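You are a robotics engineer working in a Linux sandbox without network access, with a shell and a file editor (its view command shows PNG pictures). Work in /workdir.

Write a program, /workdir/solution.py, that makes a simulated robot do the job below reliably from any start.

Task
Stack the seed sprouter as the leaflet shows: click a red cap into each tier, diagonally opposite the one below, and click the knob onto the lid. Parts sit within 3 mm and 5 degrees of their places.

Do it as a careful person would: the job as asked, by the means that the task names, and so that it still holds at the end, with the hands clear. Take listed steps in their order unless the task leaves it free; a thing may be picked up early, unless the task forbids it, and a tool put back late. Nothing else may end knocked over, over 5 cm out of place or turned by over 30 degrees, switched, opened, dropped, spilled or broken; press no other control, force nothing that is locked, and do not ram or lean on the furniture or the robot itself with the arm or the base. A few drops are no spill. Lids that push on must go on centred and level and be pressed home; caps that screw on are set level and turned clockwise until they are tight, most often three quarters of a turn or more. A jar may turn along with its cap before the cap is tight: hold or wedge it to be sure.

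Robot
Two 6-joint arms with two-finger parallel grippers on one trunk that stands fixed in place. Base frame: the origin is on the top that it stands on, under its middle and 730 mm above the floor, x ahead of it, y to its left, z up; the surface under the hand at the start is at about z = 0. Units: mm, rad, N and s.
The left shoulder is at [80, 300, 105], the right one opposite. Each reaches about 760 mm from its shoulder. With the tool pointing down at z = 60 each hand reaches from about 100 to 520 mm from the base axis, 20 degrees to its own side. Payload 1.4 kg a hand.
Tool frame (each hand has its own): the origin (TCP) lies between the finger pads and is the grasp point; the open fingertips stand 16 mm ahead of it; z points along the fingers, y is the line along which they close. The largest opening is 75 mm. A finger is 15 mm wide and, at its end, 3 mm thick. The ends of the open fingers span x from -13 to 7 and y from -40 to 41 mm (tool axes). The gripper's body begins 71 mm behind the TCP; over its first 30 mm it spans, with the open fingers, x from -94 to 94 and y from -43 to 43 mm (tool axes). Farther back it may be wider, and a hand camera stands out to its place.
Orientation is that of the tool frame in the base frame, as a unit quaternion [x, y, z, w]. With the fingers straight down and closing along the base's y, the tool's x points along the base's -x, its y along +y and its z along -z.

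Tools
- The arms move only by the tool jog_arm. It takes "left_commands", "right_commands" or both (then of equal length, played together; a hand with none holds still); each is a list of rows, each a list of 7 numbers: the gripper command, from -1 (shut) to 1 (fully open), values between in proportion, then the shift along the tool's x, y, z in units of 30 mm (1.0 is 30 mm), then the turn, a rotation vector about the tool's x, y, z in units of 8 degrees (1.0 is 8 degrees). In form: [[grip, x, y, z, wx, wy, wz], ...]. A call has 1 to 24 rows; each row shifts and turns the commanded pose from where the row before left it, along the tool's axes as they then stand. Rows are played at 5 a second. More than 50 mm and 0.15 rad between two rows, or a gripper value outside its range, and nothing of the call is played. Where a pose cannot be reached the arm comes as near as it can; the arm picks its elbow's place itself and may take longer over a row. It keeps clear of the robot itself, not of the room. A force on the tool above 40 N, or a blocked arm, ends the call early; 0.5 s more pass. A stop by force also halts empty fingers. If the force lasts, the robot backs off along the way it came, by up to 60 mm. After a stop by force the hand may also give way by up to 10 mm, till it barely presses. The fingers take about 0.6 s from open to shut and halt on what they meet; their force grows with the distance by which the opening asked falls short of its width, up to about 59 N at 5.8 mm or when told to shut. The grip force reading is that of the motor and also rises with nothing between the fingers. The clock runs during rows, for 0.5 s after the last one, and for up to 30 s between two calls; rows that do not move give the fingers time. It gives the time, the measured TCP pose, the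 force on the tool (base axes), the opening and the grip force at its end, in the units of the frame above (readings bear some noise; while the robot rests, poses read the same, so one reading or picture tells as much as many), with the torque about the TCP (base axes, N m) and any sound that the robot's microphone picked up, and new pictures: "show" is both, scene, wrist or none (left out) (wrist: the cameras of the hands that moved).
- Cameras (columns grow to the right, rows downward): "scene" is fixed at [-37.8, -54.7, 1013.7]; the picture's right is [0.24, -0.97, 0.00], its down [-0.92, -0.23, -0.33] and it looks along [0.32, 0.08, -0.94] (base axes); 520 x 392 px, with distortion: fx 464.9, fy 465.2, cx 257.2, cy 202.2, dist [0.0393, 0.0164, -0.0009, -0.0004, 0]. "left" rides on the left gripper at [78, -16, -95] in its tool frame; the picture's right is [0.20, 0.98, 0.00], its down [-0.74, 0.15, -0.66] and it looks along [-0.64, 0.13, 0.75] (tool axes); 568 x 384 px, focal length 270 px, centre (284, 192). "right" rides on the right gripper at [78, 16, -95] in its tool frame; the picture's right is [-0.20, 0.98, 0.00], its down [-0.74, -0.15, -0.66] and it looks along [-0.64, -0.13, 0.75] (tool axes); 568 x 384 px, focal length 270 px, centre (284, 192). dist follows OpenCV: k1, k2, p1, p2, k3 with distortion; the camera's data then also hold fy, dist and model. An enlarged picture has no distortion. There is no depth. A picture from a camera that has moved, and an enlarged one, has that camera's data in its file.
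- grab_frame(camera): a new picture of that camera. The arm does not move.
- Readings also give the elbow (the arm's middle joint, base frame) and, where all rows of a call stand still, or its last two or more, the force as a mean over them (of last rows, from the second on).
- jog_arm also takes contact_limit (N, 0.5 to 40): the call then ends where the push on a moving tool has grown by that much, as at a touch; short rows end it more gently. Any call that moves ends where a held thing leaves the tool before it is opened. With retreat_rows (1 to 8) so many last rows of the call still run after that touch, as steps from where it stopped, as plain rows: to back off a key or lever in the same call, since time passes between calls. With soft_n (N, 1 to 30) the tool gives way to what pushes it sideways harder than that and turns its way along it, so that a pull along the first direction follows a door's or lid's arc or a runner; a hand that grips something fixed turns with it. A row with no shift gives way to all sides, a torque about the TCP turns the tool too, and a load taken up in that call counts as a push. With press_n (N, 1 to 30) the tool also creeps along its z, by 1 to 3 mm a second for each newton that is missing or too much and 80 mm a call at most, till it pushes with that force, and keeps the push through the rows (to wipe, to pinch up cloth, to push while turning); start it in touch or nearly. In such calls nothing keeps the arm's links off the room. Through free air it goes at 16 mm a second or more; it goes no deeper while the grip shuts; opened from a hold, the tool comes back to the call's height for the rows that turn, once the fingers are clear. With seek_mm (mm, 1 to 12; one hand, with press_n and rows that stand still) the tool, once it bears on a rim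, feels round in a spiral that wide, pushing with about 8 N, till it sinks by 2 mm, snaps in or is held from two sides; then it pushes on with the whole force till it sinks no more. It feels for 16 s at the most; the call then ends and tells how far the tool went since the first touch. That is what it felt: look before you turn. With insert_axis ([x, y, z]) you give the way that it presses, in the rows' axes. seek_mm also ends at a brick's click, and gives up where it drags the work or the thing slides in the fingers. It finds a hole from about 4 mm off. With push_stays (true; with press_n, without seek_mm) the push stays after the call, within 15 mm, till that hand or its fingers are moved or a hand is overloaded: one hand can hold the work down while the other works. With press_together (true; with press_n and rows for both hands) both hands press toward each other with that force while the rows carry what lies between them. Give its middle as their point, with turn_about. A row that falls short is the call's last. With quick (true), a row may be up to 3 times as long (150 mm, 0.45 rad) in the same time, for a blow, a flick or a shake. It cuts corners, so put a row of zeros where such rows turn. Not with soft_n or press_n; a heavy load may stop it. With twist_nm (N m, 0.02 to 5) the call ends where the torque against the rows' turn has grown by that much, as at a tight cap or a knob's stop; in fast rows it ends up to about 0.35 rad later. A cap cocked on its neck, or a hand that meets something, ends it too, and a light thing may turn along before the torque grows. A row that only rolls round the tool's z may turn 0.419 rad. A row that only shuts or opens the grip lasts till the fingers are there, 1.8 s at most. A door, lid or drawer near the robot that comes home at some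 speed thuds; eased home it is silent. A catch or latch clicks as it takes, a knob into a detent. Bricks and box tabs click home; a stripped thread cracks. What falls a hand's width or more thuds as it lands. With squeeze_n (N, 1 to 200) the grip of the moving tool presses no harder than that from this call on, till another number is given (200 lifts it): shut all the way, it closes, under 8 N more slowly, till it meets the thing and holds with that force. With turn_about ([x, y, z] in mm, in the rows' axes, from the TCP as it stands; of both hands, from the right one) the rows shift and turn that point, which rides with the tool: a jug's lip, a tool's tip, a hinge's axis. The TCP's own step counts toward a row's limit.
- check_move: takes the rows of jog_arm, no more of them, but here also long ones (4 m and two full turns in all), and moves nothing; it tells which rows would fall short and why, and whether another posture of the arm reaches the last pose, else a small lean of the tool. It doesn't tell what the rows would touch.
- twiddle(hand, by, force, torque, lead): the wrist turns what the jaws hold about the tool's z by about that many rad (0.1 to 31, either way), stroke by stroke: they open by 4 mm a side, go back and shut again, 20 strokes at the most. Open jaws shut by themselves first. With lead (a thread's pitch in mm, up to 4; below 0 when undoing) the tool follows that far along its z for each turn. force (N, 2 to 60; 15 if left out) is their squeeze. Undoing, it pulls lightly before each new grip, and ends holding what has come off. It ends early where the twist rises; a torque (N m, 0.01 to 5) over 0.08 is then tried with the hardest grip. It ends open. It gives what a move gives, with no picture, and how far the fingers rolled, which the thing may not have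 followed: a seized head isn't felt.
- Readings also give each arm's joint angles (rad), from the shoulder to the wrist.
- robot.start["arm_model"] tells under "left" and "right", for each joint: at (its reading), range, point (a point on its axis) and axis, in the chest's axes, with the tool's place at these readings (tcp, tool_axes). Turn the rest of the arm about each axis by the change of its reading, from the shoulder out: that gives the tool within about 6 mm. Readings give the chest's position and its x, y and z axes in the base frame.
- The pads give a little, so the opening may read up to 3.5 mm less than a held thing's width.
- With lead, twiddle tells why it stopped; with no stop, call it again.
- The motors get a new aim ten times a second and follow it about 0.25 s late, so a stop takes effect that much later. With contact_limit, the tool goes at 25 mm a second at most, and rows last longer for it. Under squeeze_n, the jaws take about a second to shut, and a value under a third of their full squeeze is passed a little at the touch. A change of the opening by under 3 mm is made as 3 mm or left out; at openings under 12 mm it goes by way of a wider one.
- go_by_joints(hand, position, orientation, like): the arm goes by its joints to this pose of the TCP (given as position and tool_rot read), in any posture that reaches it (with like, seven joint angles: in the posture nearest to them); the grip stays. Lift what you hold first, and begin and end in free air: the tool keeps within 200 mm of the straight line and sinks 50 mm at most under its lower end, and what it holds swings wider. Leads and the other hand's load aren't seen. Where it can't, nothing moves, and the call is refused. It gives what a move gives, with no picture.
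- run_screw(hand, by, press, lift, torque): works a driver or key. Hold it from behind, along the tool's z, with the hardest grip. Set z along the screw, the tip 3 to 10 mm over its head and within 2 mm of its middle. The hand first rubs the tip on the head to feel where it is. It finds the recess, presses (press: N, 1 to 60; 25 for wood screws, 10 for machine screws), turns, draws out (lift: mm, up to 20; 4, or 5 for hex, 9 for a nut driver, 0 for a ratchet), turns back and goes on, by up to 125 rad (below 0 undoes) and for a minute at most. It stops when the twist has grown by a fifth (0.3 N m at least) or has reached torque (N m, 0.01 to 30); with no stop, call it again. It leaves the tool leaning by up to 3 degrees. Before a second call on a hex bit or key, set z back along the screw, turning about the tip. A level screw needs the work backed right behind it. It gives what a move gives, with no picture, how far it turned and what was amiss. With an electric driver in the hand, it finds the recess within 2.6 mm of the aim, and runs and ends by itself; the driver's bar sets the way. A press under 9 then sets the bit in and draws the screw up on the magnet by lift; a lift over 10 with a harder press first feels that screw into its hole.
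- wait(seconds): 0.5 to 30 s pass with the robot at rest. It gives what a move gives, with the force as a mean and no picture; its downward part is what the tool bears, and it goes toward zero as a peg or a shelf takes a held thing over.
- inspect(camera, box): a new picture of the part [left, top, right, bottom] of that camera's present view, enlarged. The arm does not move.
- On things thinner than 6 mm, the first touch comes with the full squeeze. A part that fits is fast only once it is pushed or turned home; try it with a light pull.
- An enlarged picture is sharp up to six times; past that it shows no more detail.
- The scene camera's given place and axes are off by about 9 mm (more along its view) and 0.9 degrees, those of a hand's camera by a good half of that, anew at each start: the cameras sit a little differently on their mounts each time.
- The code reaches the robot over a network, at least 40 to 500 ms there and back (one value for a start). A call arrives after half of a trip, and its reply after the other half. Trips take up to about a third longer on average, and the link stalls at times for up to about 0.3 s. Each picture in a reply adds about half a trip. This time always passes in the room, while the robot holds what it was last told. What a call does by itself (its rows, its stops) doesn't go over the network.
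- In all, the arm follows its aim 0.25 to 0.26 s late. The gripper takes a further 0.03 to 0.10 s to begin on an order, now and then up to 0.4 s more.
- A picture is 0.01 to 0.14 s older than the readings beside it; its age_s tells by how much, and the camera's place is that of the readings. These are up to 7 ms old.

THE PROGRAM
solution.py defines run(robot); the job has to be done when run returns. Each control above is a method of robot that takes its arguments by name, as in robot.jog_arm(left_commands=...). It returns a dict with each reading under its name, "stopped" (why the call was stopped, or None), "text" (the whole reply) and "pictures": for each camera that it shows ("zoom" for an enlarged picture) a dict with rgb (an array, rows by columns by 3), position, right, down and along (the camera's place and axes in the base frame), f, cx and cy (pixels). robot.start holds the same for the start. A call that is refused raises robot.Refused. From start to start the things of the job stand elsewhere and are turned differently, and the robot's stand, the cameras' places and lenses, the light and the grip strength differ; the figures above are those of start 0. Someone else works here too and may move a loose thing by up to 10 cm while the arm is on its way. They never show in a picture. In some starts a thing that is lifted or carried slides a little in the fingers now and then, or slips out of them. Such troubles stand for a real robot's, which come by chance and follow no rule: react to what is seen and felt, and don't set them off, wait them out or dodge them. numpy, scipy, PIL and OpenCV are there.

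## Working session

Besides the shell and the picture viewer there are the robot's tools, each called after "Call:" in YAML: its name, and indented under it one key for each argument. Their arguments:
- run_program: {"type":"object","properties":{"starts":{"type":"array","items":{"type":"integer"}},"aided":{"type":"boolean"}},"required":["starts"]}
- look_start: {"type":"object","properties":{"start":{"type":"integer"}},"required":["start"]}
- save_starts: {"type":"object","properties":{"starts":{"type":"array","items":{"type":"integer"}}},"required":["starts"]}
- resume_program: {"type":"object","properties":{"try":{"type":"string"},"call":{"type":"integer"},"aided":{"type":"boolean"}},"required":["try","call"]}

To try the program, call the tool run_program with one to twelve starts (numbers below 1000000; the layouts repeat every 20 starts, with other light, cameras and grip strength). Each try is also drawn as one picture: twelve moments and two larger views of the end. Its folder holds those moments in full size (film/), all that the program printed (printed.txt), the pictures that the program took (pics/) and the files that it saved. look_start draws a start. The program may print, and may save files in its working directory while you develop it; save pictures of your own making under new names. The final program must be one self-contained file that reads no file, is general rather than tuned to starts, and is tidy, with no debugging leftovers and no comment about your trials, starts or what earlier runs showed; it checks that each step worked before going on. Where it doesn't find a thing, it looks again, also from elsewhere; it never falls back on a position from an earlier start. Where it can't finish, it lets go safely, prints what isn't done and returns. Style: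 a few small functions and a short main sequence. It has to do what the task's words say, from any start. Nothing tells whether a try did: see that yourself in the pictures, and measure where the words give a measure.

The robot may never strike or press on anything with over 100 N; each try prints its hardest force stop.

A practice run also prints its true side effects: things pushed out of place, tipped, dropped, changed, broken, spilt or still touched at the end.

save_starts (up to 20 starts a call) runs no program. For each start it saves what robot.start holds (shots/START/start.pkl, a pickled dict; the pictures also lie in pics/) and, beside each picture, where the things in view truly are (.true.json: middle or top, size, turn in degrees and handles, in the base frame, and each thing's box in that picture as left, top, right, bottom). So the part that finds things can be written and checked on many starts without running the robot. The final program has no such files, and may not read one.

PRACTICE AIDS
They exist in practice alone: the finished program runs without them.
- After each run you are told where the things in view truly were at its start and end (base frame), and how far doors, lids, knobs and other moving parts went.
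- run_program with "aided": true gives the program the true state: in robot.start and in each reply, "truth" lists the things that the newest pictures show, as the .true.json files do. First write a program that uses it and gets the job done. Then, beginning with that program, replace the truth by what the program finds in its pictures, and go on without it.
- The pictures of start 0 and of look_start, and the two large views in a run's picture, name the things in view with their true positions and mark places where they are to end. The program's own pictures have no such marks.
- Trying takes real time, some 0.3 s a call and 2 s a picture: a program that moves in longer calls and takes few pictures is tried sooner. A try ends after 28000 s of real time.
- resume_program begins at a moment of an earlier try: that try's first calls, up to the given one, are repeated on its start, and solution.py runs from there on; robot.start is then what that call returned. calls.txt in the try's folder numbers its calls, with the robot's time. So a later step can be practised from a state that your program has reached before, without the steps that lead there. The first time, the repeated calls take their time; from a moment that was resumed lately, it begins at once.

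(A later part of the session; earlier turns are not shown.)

View /workdir/tmp/a.png

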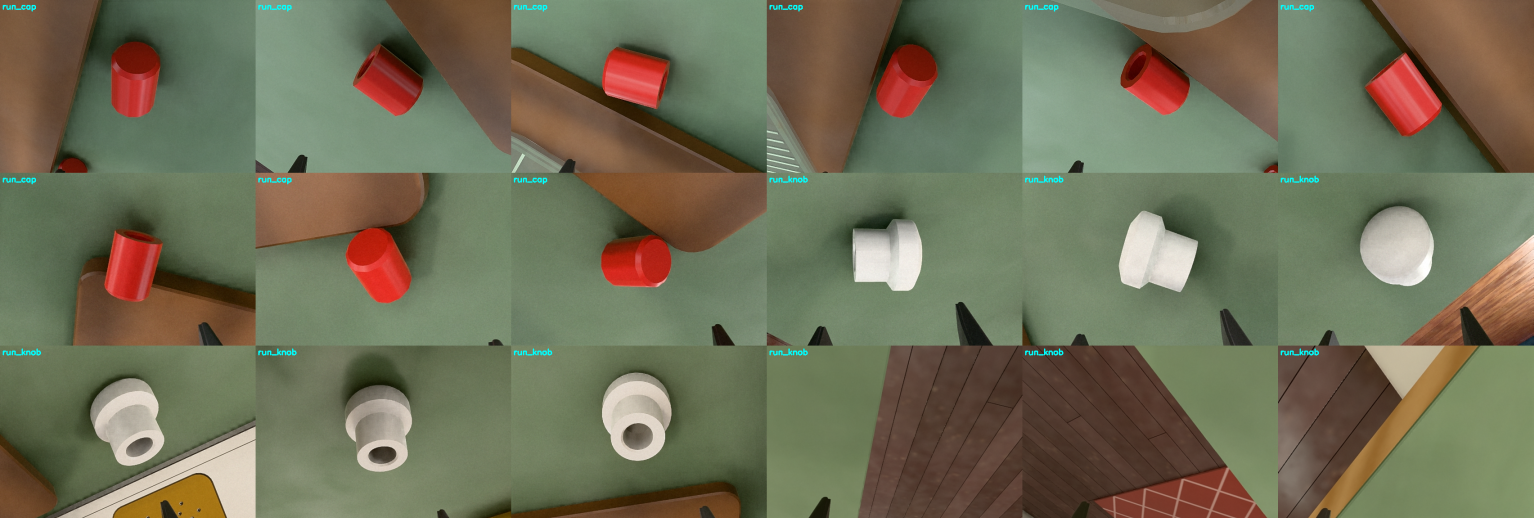

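```bash
cd /workdir; ls; ls src dev runs; cat src/a_geom.py src/b_world.py
```

```text
__pycache__
dev
pics
runs
shots
solution.py
src
start0
tmp
dev:
calfit.py
calfit2.py
calfit3.py
dbg.py
e1.py
e2.py
e3.py
e4.py
e5.py
e6.py
e7.py
h.py
kin.py
lib.py
mk.sh
sh.py
show.py
t_survey.py
trk.py
view0.py
vis.py

runs:
002_start3
003_start5
004_start5
005_start14
005_start2
005_start5
006_start5
007_start5
008_start5
010_start18
011_start40
011_start41
011_start42
011_start43
011_start44
011_start47
011_start51
011_start54
011_start55
011_start56
012_start45
012_start54
012_start56
013_start56
014_start45
014_start54
014_start56

src:
a_geom.py
b_world.py
c_arm.py
d_vision.py
e_survey.py
f_look.py
"""Stacks a seed sprouter: three tiers with a siphon cap each, the lid and its knob.

Poses are 4 x 4 matrices in mm, often in batches. A part's frame has its origin in the
middle of its underside. Everything is found and measured with the two hand cameras.
"""
import cv2
import numpy as np
from numpy import pi, radians
from numpy.linalg import inv, norm
from scipy import ndimage
from scipy.sparse.csgraph import dijkstra
from scipy.spatial.transform import Rotation


class Trouble(Exception):
    """A step did not work."""


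# ---------------------------------------------------------------- geometry

def move(x=0, y=0, z=0):
    shift = np.stack(np.broadcast_arrays(x, y, z), -1)
    pose = np.tile(np.eye(4), shift.shape[:-1] + (1, 1))
    pose[..., :3, 3] = shift
    return pose


def turn(axis, angle):
    i, j = {'x': (1, 2), 'y': (2, 0), 'z': (0, 1)}[axis]
    pose = np.tile(np.eye(4), np.shape(angle) + (1, 1))
    pose[..., i, i] = pose[..., j, j] = np.cos(angle)
    pose[..., j, i] = np.sin(angle)
    pose[..., i, j] = -np.sin(angle)
    return pose


def twist(step):
    """The pose for a shift and a rotation vector."""
    pose = np.eye(4)
    pose[:3, :3] = cv2.Rodrigues(np.array(step[3:], float))[0]
    pose[:3, 3] = step[:3]
    return pose


def untwist(pose):
    return np.r_[pose[:3, 3], Rotation.from_matrix(pose[:3, :3]).as_rotvec()]


def apply(pose, points):
    return np.asarray(points, float) @ np.swapaxes(pose[..., :3, :3], -1, -2) + (
        pose[..., None, :3, 3] if pose.ndim > 2 else pose[:3, 3])


def grid(*axes):
    return [a.ravel() for a in np.meshgrid(*axes, indexing='ij')]


def heading(pose):
    return np.arctan2(pose[..., 1, 0], pose[..., 0, 0])


def lean(pose):
    """Angle between a pose's z and the vertical."""
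    return np.arccos(np.clip(pose[..., 2, 2], -1, 1))


def levelled(pose):
    return move(*pose[:3, 3]) @ turn('z', heading(pose))


def pointing_down(yaw, tilt):
    """Tool orientation with the camera looking toward yaw; tilt swings the fingers that way."""
    return turn('z', yaw) @ turn('y', pi - np.asarray(tilt))


# ---------------------------------------------------------------- arm kinematics

SIDES = {'left': 1, 'right': -1}
SHOULDER, UPPER, FORE, BEND, NECK, HAND = (20, 0, 104.9), 264, 252.2, 0.2402, 73.9, (44, 0, 166.4)
LOW = np.array([-2.583, -1.535, 0.035, -1.535, 0.035, -2.059])
HIGH = np.array([3.019, 2.059, 3.054, 1.535, 3.106, 2.059])
STICTION = np.array([4, 7, 9, 6, 7, 7]) * 1e-3


def links(side, joints):
    """Frames of the upper arm, forearm, wrist and tool."""
    a, b, c, d, e, f = np.moveaxis(np.asarray(joints), -1, 0)
    upper = move(60, 300 * side) @ turn('z', -side * a) @ move(*SHOULDER) @ turn('y', b)
    fore = upper @ move(z=UPPER) @ turn('y', c - BEND)
    wrist = fore @ move(z=FORE) @ turn('y', d + BEND)
    tool = wrist @ move(z=NECK) @ turn('x', side * (pi / 2 - e)) @ turn('z', -side * f) @ move(*HAND)
    return upper, fore, wrist, tool


def forward(side, joints):
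    return links(side, joints)[-1]


def inverse(side, tool):
    """Joints for a tool pose; NaN where it is out of reach."""
    x, y, z = np.moveaxis(tool[..., :3, 3] - tool[..., :3, :3] @ HAND - [60, 300 * side, SHOULDER[2]], -1, 0)
    swing = np.arctan2(y, x)
    local = turn('z', -swing) @ tool
    pitch = np.arctan2(local[..., 0, 2], local[..., 2, 2]) % (2 * pi)
    sway = -np.arcsin(np.clip(local[..., 1, 2], -1, 1))
    roll = heading(turn('x', -sway) @ turn('y', -pitch) @ local)
    out, up = np.hypot(x, y) - SHOULDER[0] - NECK * np.sin(pitch), z - NECK * np.cos(pitch)
    cos = (out ** 2 + up ** 2 - UPPER ** 2 - FORE ** 2) / (2 * UPPER * FORE)
    elbow = np.arccos(np.where(np.abs(cos) < 1, cos, np.nan))
    lift = np.arctan2(out, up) - np.arctan2(FORE * np.sin(elbow), UPPER + FORE * cos)
    return np.stack([-side * swing, lift, elbow + BEND, pitch - lift - elbow - BEND,
                     pi / 2 - side * sway, -side * roll], -1)


def slack(joints):
    """How far the nearest joint is from its stop."""
    return np.nan_to_num(np.minimum(joints - LOW, HIGH - joints).min(-1), nan=-1)


# ---------------------------------------------------------------- parts and room

HALF, CORNER, WALL, BOARD = 62, 20, 3, 10
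HEIGHT = {'base': 50, 'tier': 44, 'lid': 23, 'cap': 22, 'knob': 28}
RADIUS = {'base': 80, 'tier': 80, 'lid': 80, 'cap': 9, 'knob': 15}
NEEDED = {'base': 1, 'tier': 3, 'lid': 1, 'cap': 3, 'knob': 1}
ROUND = ('cap', 'knob')
LID_TOP, PEG, NOZZLE = 11.5, 6, (28, 28)
CELL, MAP_ORIGIN, MAP_SHAPE = 3, (-120, -780), (280, 460)


class Part:
    def __init__(self, kind, pose):
        self.kind, self.pose = kind, pose
        self.fixed = False      # it has its place in the stack

    @property
    def middle(self):
        return apply(self.pose, [0, 0, HEIGHT[self.kind] / 2])

    def distance(self, points):
        """Signed distance of points from the part's surface."""
        x, y, z = np.moveaxis(apply(inv(self.pose), points), -1, 0)
        height = HEIGHT[self.kind]
        if self.kind in ROUND:
            return prism(np.hypot(x, y) - RADIUS[self.kind], z, height)
        side = box(np.abs(x) - HALF + CORNER, np.abs(y) - HALF + CORNER) - CORNER
        if self.kind == 'lid':
            return np.minimum(prism(side, z, LID_TOP), prism(np.hypot(x, y) - PEG, z, height))
        return np.minimum(prism(np.abs(side + WALL / 2) - WALL / 2, z, height), prism(side, z, 6))

    def balls(self):
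        """Spheres (x, y, z, radius) that cover the part."""
        height = HEIGHT[self.kind]
        if self.kind in ROUND:
            return np.array([[0, 0, height / 2, RADIUS[self.kind] + 2]])
        x, y, z = grid(np.linspace(-54, 54, 5), np.linspace(-54, 54, 5), [8] if self.kind == 'lid' else [8, height - 8])
        return np.c_[x, y, z, np.full(len(x), 8)]


def box(a, b):
    return np.hypot(np.maximum(a, 0), np.maximum(b, 0)) + np.minimum(np.maximum(a, b), 0)


def prism(side, z, height):
    return box(side, np.abs(z - height / 2) - height / 2)


def hand_balls(side, width):
    """Spheres that cover the gripper and its camera, in the tool frame."""
    slices = ((14, -3, 5, 2), (5, -12, 4, 3), (-7, -24, 3, 4), (-20, -36, 1, 6), (-33, -52, -1, 9), (-56, -82, -5, 13))
    balls = [(x, y * (width / 2 + r), z, r) for z, far, near, r in slices
             for x in np.linspace(far, near, 3 if z > 0 else 4) for y in (-1, 1)]
    balls += [(x, y, -76, 27) for x in (-70, -44, -18) for y in (-24, 24)]
    balls += [(-44, 0, -120, 33), (-44, 0, -165, 36), (30, -8 * side, -118, 14), (87, -18 * side, -106, 24)]
    return np.array(balls, float)


class World:
    """What is known of the table: parts, boards and the leaflet."""

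    def __init__(self):
        self.parts = []
        self.surveyed = False
        self.leaflet = (405, -430, 230)      # foot line and both ends; at first, wherever it may stand
        self.votes = np.zeros(MAP_SHAPE + (3,), np.float32)     # table, board, paper
        self.heights = np.zeros(MAP_SHAPE)

    def loose(self, kind):
        return [p for p in self.parts if p.kind == kind and not p.fixed]

    def floor(self, points):
        if not self.surveyed:
            return np.full(points.shape[:-1], 65.)
        index = np.clip(np.rint((points[..., :2] - MAP_ORIGIN) / CELL), 0, np.array(MAP_SHAPE) - 1).astype(int)
        return self.heights[index[..., 0], index[..., 1]]

    def leaflet_distance(self, points):
        x, y, z = np.moveaxis(points, -1, 0)
        foot, right, left = self.leaflet
        return box(np.maximum(0.94 * (foot - x) + 0.34 * z, z - 270), np.maximum(right - y, y - left))

    def distance(self, points, ignore=()):
        """Distance from everything that stands on the table."""
        x, y, z = np.moveaxis(points, -1, 0)
        pole, column = np.hypot(x, y), np.hypot(x - 60, np.abs(y) - 300)
        plate = box(np.abs(x - 60) - 36, np.abs(np.abs(y) - 300) - 100)
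        found = [self.leaflet_distance(points), pole - 38, box(pole - 55, z - 70), box(column - 42, z - 130),
                 box(plate, z - 20)]
        return np.min(found + [p.distance(points) for p in self.parts if p not in ignore], axis=0)
```

```bash
cd /workdir; cat src/c_arm.py
```

```text
# ---------------------------------------------------------------- moving an arm

PARKED = np.array([-1.0, -0.3, 1.6, 1.3, 1.57, 0])
MARGIN = 18


class Arm:
    """One arm. Its poses and joints are the true ones, as far as its calibration knows them."""

    def __init__(self, robot, name, world):
        self.robot, self.name, self.side, self.world = robot, name, SIDES[name], world
        self.sag, self.balance, self.tips = np.zeros(6), np.ones(3, np.float32), None
        self.grip, self.held, self.hold = 1., None, None
        self.random = np.random.default_rng(0)
        self.note(robot.start)
        self.aim, self.offset = self.read.copy(), np.zeros(6)
        picture = robot.start['pictures'][name]
        camera = move(*picture['position'])
        camera[:3, :3] = Rotation.from_matrix(np.c_[picture['right'], picture['down'], picture['along']]).as_matrix()
        self.mount = self.told_mount = inv(self.tool) @ camera

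    def note(self, reply):
        pose = move(*reply[self.name + '_position'])
        pose[:3, :3] = Rotation.from_quat(reply[self.name + '_tool_rot']).as_matrix()
        self.reply, self.read = reply, inverse(self.side, pose)
        self.width, self.force = reply[self.name + '_width'], np.array(reply[self.name + '_ft_force'])

    @property
    def joints(self):
        return self.read + self.offset

    @property
    def tool(self):
        return forward(self.side, self.joints)

    def reachable(self, tools, spare=0.05):
        return slack(inverse(self.side, tools) - self.offset) > spare

    def clearance(self, joints, width=None, ignore=(), load=None):
        """Least distance of arm, hand and load from the things, and from the floor."""
        balls = hand_balls(self.side, self.width if width is None else width)
        if load is not None:
            balls = np.r_[balls, load]
        upper, fore, wrist, tool = links(self.side, joints)
        points = np.concatenate([apply(tool, balls[:, :3]), apply(wrist, [[0, 0, 0], [45, 0, NECK], [-45, 0, NECK]]),
                                 apply(fore, [[0, 0, 130], [0, 0, 190]])], -2)
        radii = np.r_[balls[:, 3], [42] * 5]
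        things = self.world.distance(points, (*ignore, self.held)) - radii
        x, y, z = np.moveaxis(apply(inv(upper), points[..., :-5, :]), -1, 0)
        own = box(np.hypot(x, y), np.abs(z - UPPER / 2) - UPPER / 2) - 50 - radii[:-5]
        return np.minimum(things.min(-1), own.min(-1)), (points[..., 2] - self.world.floor(points) - radii).min(-1)

    def room(self, joints):
        """Clearance of the arm as it is now, with what it carries."""
        load = None
        if self.held:
            load = self.held.balls()
            load[:, :3] = apply(self.hold, load[:, :3])
        return np.minimum(*self.clearance(joints, load=load))

    def route(self, goal):
        """Waypoints to the goal: the shortest free way through a random roadmap."""
        ends = np.array([self.joints, goal])
        end_room, end_places = self.room(ends), forward(self.side, ends)[:, :3, 3]

        def free(a, b):
            path = np.linspace(a, b, int(np.abs(b - a).max() / 0.04) + 2)
            away = norm(forward(self.side, path)[:, None, :3, 3] - end_places, axis=-1)
            return (self.room(path) > np.minimum(MARGIN, (end_room - 1 + 0.1 * away).min(1))).all()

        if free(*ends):
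            return [goal]
        for spread in (0.2, 0.35, 0.55):
            nodes = ends[0] + self.random.uniform(-0.1, 1.1, (400, 1)).clip(0, 1) * (goal - ends[0])
            nodes += self.random.normal(0, spread, nodes.shape) * [0.7, 1, 1, 1, 0.6, 0.6]
            nodes = nodes[slack(nodes - self.offset) > 0.08]
            nodes = np.r_[ends, nodes[self.room(nodes) > MARGIN + 5][:70]]
            places = np.c_[forward(self.side, nodes)[:, :3, 3] * [1, 1, 1.5], nodes * 120]
            cost, checked = norm(places[:, None] - places, axis=-1) + 40, set()
            for _ in range(400):
                before = dijkstra(cost, indices=1, return_predecessors=True)[1]
                path = [0]
                while path[-1] >= 0 and path[-1] != 1:
                    path.append(before[path[-1]])
                if path[-1] < 0:
                    break
                for a, b in zip(path, path[1:]):
                    if (a, b) not in checked and not free(nodes[a], nodes[b]):
                        cost[a, b] = cost[b, a] = 0
                        break
                    checked.add((a, b))
                else:
                    return nodes[path[1:]]
        raise Trouble('no free way for the %s arm' % self.name)

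    def jog(self, rows, **options):
        for i in range(0, len(rows), 24):
            self.note(self.robot.jog_arm(**{self.name + '_commands': rows[i:i + 24]}, **options))
            if self.reply['stopped']:
                return False
        return True

    def rest(self, count):
        return [[self.grip, 0, 0, 0, 0, 0, 0]] * count

    def rows(self, aims, step=26):
        """Rows of jog_arm that lead from the present aim through these ones, straight in the joints."""
        rows = []
        for aim in aims:
            tools = forward(self.side, np.linspace(self.aim, aim, 12))
            length = norm(np.diff(tools[:, :3, 3], axis=0), axis=1).max() * 11
            count = int(max(length / step, np.abs(aim - self.aim).sum() / 0.14)) + 1
            tools = forward(self.side, np.linspace(self.aim, aim, count + 1))
            rows += [[self.grip, *(untwist(d) / np.repeat([30, radians(8)], 3)).tolist()]
                     for d in inv(tools[:-1]) @ tools[1:]]
            rows += self.rest(1)
            self.aim = aim
        return rows

    def send(self, aim):
        """Give the motors an absolute aim close by."""
        self.aim = np.clip(aim, LOW + 0.004, HIGH - 0.004)
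        pose = forward(self.side, self.aim)
        self.note(self.robot.go_by_joints(
            hand=self.name, position=pose[:3, 3].tolist(), like=np.insert(self.aim, 2, 0).tolist(),
            orientation=Rotation.from_matrix(pose[:3, :3]).as_quat().tolist()))

    def regain(self, toward=PARKED):
        """After a stop the robot's aim is not known: set it where the arm is, or a little way back."""
        for share in (0, 0.04, 0.1, 0.2):
            try:
                return self.send(self.read + self.sag + share * (toward - self.read))
            except self.robot.Refused:
                continue
        raise Trouble('the %s arm is stuck' % self.name)

    def travel(self, goal):
        """Go through free air to these joints."""
        start, aims = self.read, [joints - self.offset + self.sag for joints in self.route(goal)]
        if not self.jog(self.rows(aims) + self.rest(2)) or np.abs(goal - self.joints).max() > 0.08:
            why = self.reply['stopped'] or 'it fell short'
            self.regain(start)
            raise Trouble('the %s arm stopped on its way: %s' % (self.name, why))

    def go(self, tool):
        self.travel(inverse(self.side, tool))

    def step(self, tool, learn=0.4):
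        """One step to a near pose, aiming beyond it by as much as the joints stick."""
        goal = inverse(self.side, tool)
        if np.isnan(goal).any():
            raise Trouble('a pose is out of reach')
        self.send(goal - self.offset + self.sag + STICTION * np.tanh((goal - self.joints) / 1.5e-3))
        self.sag = np.clip(self.sag + learn * np.clip(goal - self.joints, -0.01, 0.01), -0.03, 0.03)
        return self.tool[:3, 3] - tool[:3, 3]

    def settle(self, tool, within=0.6, tries=6):
        for _ in range(tries):
            if norm(self.step(tool)) < within:
                break

    def line(self, tool, pitch=14, learn=0.3):
        """Go straight to a pose."""
        start = self.tool
        change = untwist(inv(start) @ tool)
        count = int(max(norm(change[:3]) / pitch, norm(change[3:]) / 0.12)) + 1
        for i in range(1, count + 1):
            error = self.step(start @ twist(change * i / count), learn)
        return error

    def open(self, width=75, **options):
        self.grip = float(np.clip(width / 37.5 - 1, -1, 1))
        self.jog(self.rest(2), **options)
```

```bash
cd /workdir; cat src/d_vision.py
```

```text
# ---------------------------------------------------------------- measuring parts in a picture

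FRAME, FOCAL = np.array([568, 384]), 270.3
RIB_Z, RIB_PITCH, RIB_END, GAP_END, GAP_ROWS = 5, 8, 48, 16, (24, 32)
HOLES = np.array([[r * np.cos(a), r * np.sin(a), LID_TOP] for r in (30, 42) for a in np.arange(12) * pi / 6])


def ring(radius, z):
    angle = np.linspace(0, 2 * pi, 48, endpoint=False) + pi / 48
    return np.c_[radius * np.cos(angle), radius * np.sin(angle), np.full(48, z)]


def square(half, z):
    points = ring(CORNER, z)
    points[:, :2] += np.sign(points[:, :2]) * (half - CORNER)
    return points


SOLIDS = {      # convex pieces that make up a part's outline
    'base': [np.r_[square(HALF, 0), square(HALF, 50)]],
    'tier': [np.r_[square(HALF, 0), square(HALF, 44)]],
    'lid': [np.r_[square(HALF, LID_TOP - 3), square(HALF, LID_TOP)]],
    'cap': [np.r_[ring(9, 0), ring(9, 20.7), ring(7.7, 22)]],
    'knob': [np.r_[ring(10, 0), ring(10, 20)], np.r_[ring(15, 20), ring(15, 28)]]}


def blur(image, sigma):
    return cv2.GaussianBlur(image, (0, 0), sigma)


class View:
    """A picture of a hand camera. Poses that are fitted to it are in the camera's frame."""

    def __init__(self, arm, picture):
        self.arm, self.read, self.width = arm, arm.read.copy(), arm.width
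        self.raw, self.f, self.centre = picture['rgb'], picture['f'], np.array([picture['cx'], picture['cy']])

    @property
    def camera(self):
        return forward(self.arm.side, self.read + self.arm.offset) @ self.arm.mount

    @property
    def rgb(self):
        return self.raw.astype(np.float32) * self.arm.balance

    def pixels(self, points):
        return self.centre + self.f * points[..., :2] / np.maximum(points[..., 2:], 1)

    def ground(self, pixels, z):
        """Where these pixels' rays meet the level z."""
        camera, flat = self.camera, (np.asarray(pixels) - self.centre) / self.f
        rays = np.concatenate([flat, np.ones_like(flat[..., :1])], -1) @ camera[:3, :3].T
        return camera[:3, 3] + rays * (z - camera[2, 3]) / np.minimum(rays[..., 2:], -0.05)

    def sample(self, image, pixels):
        at = (pixels - 0.5).astype(np.float32)
        return cv2.remap(image, at[..., 0], at[..., 1], cv2.INTER_LINEAR, borderValue=[np.nan] * 3)

    def rectify(self, image, plane, half, step):
        x, y = np.meshgrid(*[np.arange(-half, half + step / 2, step)] * 2)
        return self.sample(image, self.pixels(apply(plane, np.stack([x, y, 0 * x], -1))))

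    def cover(self, pieces):
        """Mask of convex pieces, given in the camera's frame."""
        mask = np.zeros(self.raw.shape[:2], np.uint8)
        for points in pieces:
            hull = cv2.convexHull(np.clip(self.pixels(points) - 0.5, -4000, 4000).astype(np.float32))
            cv2.fillConvexPoly(mask, np.rint(hull * 8).astype(np.int32), 1, shift=3)
        return mask > 0

    def hand(self):
        """Mask of the gripper."""
        levels = [(16.5, -6, 1.5), (4, -15, 3.5), (-8, -29, 6.5), (-31, -58, 17), (-44, -94, 25), (-71, -94, 25)]
        pieces = [np.array([[x, side * (self.width / 2 + y), z] for z, far, thick in pair
                            for x in (far, 8) for y in (-0.7, thick + 1)])
                  for side in (-1, 1) for pair in zip(levels, levels[1:])]
        pieces.append(np.stack(grid([-94, 9], [-52, 52], [-56, -80]), -1))
        return self.cover([apply(inv(self.arm.mount), piece) for piece in pieces])

    def masked(self, image):
        return np.where(self.hand(), np.float32(np.nan), image.astype(np.float32))

    def brightness(self):
        return self.masked(self.rgb @ np.float32([0.1, 0.3, 0.6]))

    def colour(self, name):
        """Mask of the pixels that have this thing's colour."""
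        rgb = blur(self.rgb, 0.7)
        hue, fullness, value = cv2.split(cv2.cvtColor(rgb, cv2.COLOR_RGB2HSV))
        if name == 'cap':
            return rgb @ np.float32([0.68, -2, 1]) > 6
        if name in ('base', 'lid'):
            return (hue > 32) & (hue < 62) & (fullness > 0.27) & (value > 60)
        if name == 'table':
            return (hue > 70) & (hue < 160) & (fullness > 0.1) & (value > 35)
        if name == 'board':
            return (hue > 13) & (hue < 32) & (fullness > 0.2) & (value > 35)
        return (fullness < 0.17) & (value > 135) & ((hue < 70) | (fullness < 0.1))


def solve(view, pose, points, pixels, normals, scale, prior=None):
    """Fit a pose so that model points fall on lines seen in the picture; gives the misses in mm too."""
    for _ in range(3):
        seen = apply(pose, points)
        miss = ((view.pixels(seen) - pixels) * normals).sum(1) * seen[:, 2] / view.f
        push = np.c_[normals, -(normals * seen[:, :2]).sum(1) / seen[:, 2]] @ pose[:3, :3]
        slope = np.c_[push, np.cross(points, push)]
        weighted = slope.T / (1 + (miss / scale) ** 2) ** 2
        matrix, vector = weighted @ slope + np.diag([1e-4] * 3 + [0.1] * 3), weighted @ miss
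        if prior is not None:
            matrix += np.diag(prior[1])
            vector -= prior[1] * untwist(inv(pose) @ prior[0])
        pose = pose @ twist(-np.linalg.solve(matrix, vector))
    return pose, miss


def peaks(response, offsets):
    """Place and height of each row's peak."""
    response = np.nan_to_num(response, nan=-1e3)
    at = np.clip(response.argmax(1), 1, len(offsets) - 2)
    a, b, c = (response[np.arange(len(at)), at + i] for i in (-1, 0, 1))
    fine = np.clip(0.5 * (a - c) / np.minimum(a - 2 * b + c, -1e-9), -1, 1)
    return offsets[at] + fine * (offsets[1] - offsets[0]), np.where((b >= a) & (b >= c) & (a + c > -900), b, 0)


def rib_profiles(view, image, pose, points, across, reach, sideways):
    offsets = np.arange(-reach - 3, reach + 3.01, 0.2)
    line = points[:, None] + offsets[:, None] * across
    along = np.array([across[1], across[0], 0])
    mean = np.mean([view.sample(image, view.pixels(apply(pose, line + s * along))) for s in sideways], 0)
    return ndimage.gaussian_filter1d(mean, 2.5, axis=1), offsets[15:-15]


def ridges(view, image, pose, points, reach):
    """Offsets and strengths of the ribs near these points of a tier."""
    light, offsets = rib_profiles(view, image, pose, points, np.array([0, 1, 0]), reach, (-2, -1, 0, 1, 2))
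    before, after = light[:, 5:-25], light[:, 25:-5]
    return peaks(light[:, 15:-15] - 0.5 * (before + after) - 0.3 * np.abs(before - after), offsets)


def rib_marks(view, image, pose, reach):
    """Points of the ribs and of their ends, the pixels where they show, and the directions across."""
    rows = np.arange(-RIB_END, RIB_END + 1, RIB_PITCH)
    x, y = grid(np.arange(-44, 45, 8), rows)
    points = np.c_[x, y, 0 * x + RIB_Z][~((x > GAP_END) & np.isin(y, GAP_ROWS))]
    sets = [(points, np.array([0, 1, 0]), *ridges(view, image, pose, points, reach))]
    for way, ends in ((-1, 0 * rows - RIB_END), (1, np.where(np.isin(rows, GAP_ROWS), GAP_END, RIB_END))):
        points, across = np.c_[ends, rows, 0 * rows + RIB_Z], np.array([way, 0, 0])
        (on, offsets), (off, _) = (rib_profiles(view, image, pose, points, across, reach, s)
                                   for s in ((-0.4, 0, 0.4), (-2.5, 2.5)))
        sets.append((points, across, *peaks(-6 * np.gradient(on - off, axis=1)[:, 15:-15], offsets)))
    marks = []
    for points, across, offset, strength in sets:
        found = (points + offset[:, None] * across)[strength > 5]
        pixels = view.pixels(apply(pose, found))
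        along = view.pixels(apply(pose, found + 0.1 * across[[1, 0, 2]])) - pixels
        marks.append((points[strength > 5], pixels, along[:, ::-1] * [-1, 1] / norm(along, axis=1, keepdims=True)))
    return [np.concatenate(m) for m in zip(*marks)]


def rib_grid_shift(view, image, pose):
    """The ribs repeat: the shift by whole ribs and the half turn that explain the picture best."""
    x, y = grid(np.arange(-44, 45, 8), np.arange(-72, 73, RIB_PITCH))
    points = np.c_[x, y, 0 * x + RIB_Z]
    strength = ridges(view, image, pose, points, 0.8)[1]
    visible = ~np.isnan(view.sample(image, view.pixels(apply(pose, points))[None])[0])
    evidence = visible * np.clip(strength / max(np.percentile(strength, 75), 5) - 0.3, -0.3, 0.3)

    def support(change):
        u, v, _ = np.rint(apply(inv(change), points)).T
        return evidence @ ((np.abs(v) <= RIB_END) & ~((u > GAP_END) & np.isin(v, GAP_ROWS)))
    return max((move(y=shift) @ turn('z', half) for shift in (0, -8, 8, -16, 16) for half in (0, pi)), key=support)


def fit_tier(view, pose, search=False, image=None):
    """A tier's pose from its ribs, and the share of them that fit."""
    image = view.brightness() if image is None else image
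    for stage, (reach, scale) in enumerate(((3.5, 2), (3, 1), (2, 0.5), (2, 0.5), (1.2, 0.3), (1, 0.2))):
        marks = rib_marks(view, image, pose, reach)
        if len(marks[0]) < 30:
            return pose, 0
        pose, miss = solve(view, pose, *marks, scale)
        if search and stage == 2:
            pose = pose @ rib_grid_shift(view, image, pose)
    return pose, (np.abs(miss) < 0.3).sum() / 174


def align_ribs(view, image, pose, span=30):
    """Slide, lift and turn a rough pose until the rib pattern lines up."""
    x, y = np.meshgrid(*[np.arange(-56, 57)] * 2)
    pattern = (np.exp(-((y + 4) % RIB_PITCH - 4) ** 2 / 2.4) * (np.abs(x) < RIB_END) * (np.abs(y) < 52)).astype(np.float32)
    best = (-1, pose)
    for lift, angle in zip(*grid((-20, -10, 0, 10, 20), radians((-4, 0, 4)))):
        plane = pose @ move(z=RIB_Z + lift) @ turn('z', angle)
        flat = view.rectify(image, plane, 56 + span, 1)
        flat = np.nan_to_num(flat - blur(np.nan_to_num(flat, nan=120), 3)).clip(-12, 12)
        _, score, _, at = cv2.minMaxLoc(cv2.matchTemplate(flat, pattern - blur(pattern, 3), cv2.TM_CCORR))
        if score > best[0]:
            best = (score, plane @ move(at[0] - span, at[1] - span, -RIB_Z))
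    return best[1]


def outline(view, pose, kind):
    """Model points along a part's silhouette, their pixels and the outward directions."""
    pieces = [(points, view.pixels(apply(pose, points)).astype(np.float32)) for points in SOLIDS[kind]]
    hulls = [cv2.convexHull(pixels, returnPoints=False).ravel() for _, pixels in pieces]
    found = []
    for i, ((points, pixels), hull) in enumerate(zip(pieces, hulls)):
        hull = np.r_[hull, hull[0]]
        edges = np.diff(pixels[hull], axis=0)
        length = np.r_[0, np.cumsum(norm(edges, axis=1) + 1e-6)]
        at = (np.arange(120) + 0.5) / 120 * length[-1]
        spaced = np.stack([np.interp(at, length, c) for c in points[hull].T], -1)
        edge = edges[np.searchsorted(length, at) - 1]
        seen = view.pixels(apply(pose, spaced))
        others = [p[h] for j, ((_, p), h) in enumerate(zip(pieces, hulls)) if j != i]
        keep = [all(cv2.pointPolygonTest(o, tuple(p), True) < -1 for o in others) for p in seen]
        found.append((spaced[keep], seen[keep], (edge[:, ::-1] * [1, -1] / norm(edge, axis=1, keepdims=True))[keep]))
    return [np.concatenate(f) for f in zip(*found)]


def edge_marks(view, mask, rgb, pose, kind, reach):
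    """Where the part's colour ends near its silhouette, sharpened on the picture's own edge."""
    points, pixels, normals = outline(view, pose, kind)
    offsets = np.arange(-reach - 6, reach + 6.1, 0.5)
    line = pixels[:, None] + offsets[:, None] * normals[:, None]
    drop = -ndimage.gaussian_filter1d(view.sample(mask, line), 3, axis=1, order=1, truncate=2.5) * 7.5
    offset, strength = peaks(drop * (1 - 0.3 * np.abs(offsets) / offsets[-1]), offsets)
    near = np.arange(-2.5, 2.6, 0.5)
    colours = view.sample(rgb, pixels[:, None] + (offset[:, None] + near)[..., None] * normals[:, None])
    change = (np.gradient(colours, axis=1) ** 2).sum(-1) + 1e-3
    offset += change @ near / change.sum(1)
    good = (strength > 0.45) & np.isfinite(offset)
    return points[good], (pixels + offset[:, None] * normals)[good], normals[good], len(points)


def hole_marks(view, pose, reach):
    """The lid's holes that show near their places, as two marks each."""
    x, y = grid(*[np.linspace(-reach, reach, 21)] * 2)
    pixels = view.pixels(apply(pose, HOLES[:, None] + np.c_[x, y, 0 * x]))
    red = view.sample(view.masked(view.rgb[..., 0]), pixels)
    dark = np.clip(0.85 - red / (np.percentile(red, 70, axis=1, keepdims=True) + 1), 0, 1)
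    area = dark.mean(1) * (2 * reach) ** 2
    good = (area > 0.4) & (area < 9)
    centres = (dark[good, :, None] * pixels[good]).sum(1) / dark[good].sum(1, keepdims=True)
    return np.repeat(HOLES[good], 2, 0), np.repeat(centres, 2, 0), np.tile(np.eye(2), (good.sum(), 1))


def fit_outline(view, pose, kind, reach=6, prior=None):
    """An opaque part's pose from its silhouette, and the share of that which fits."""
    mask, rgb = view.masked(view.colour(kind)), view.rgb
    per_mm = view.f / max(pose[2, 3], 50)
    for stage in (reach, reach, reach / 2, reach / 2, 1.5, 1, 0.6):
        *marks, count = edge_marks(view, mask, rgb, pose, kind, max(2, stage * per_mm))
        edges = len(marks[0])
        if kind == 'lid' and stage <= 1.5:
            marks = [np.r_[m, h] for m, h in zip(marks, hole_marks(view, pose, 4))]
        if len(marks[0]) < 20:
            return pose, 0
        pose, miss = solve(view, pose, *marks, max(stage / 2, 0.5 / per_mm), prior)
    fits = np.abs(miss) < max(0.35, 0.8 / per_mm)
    return pose, fits[:edges].sum() / count
```

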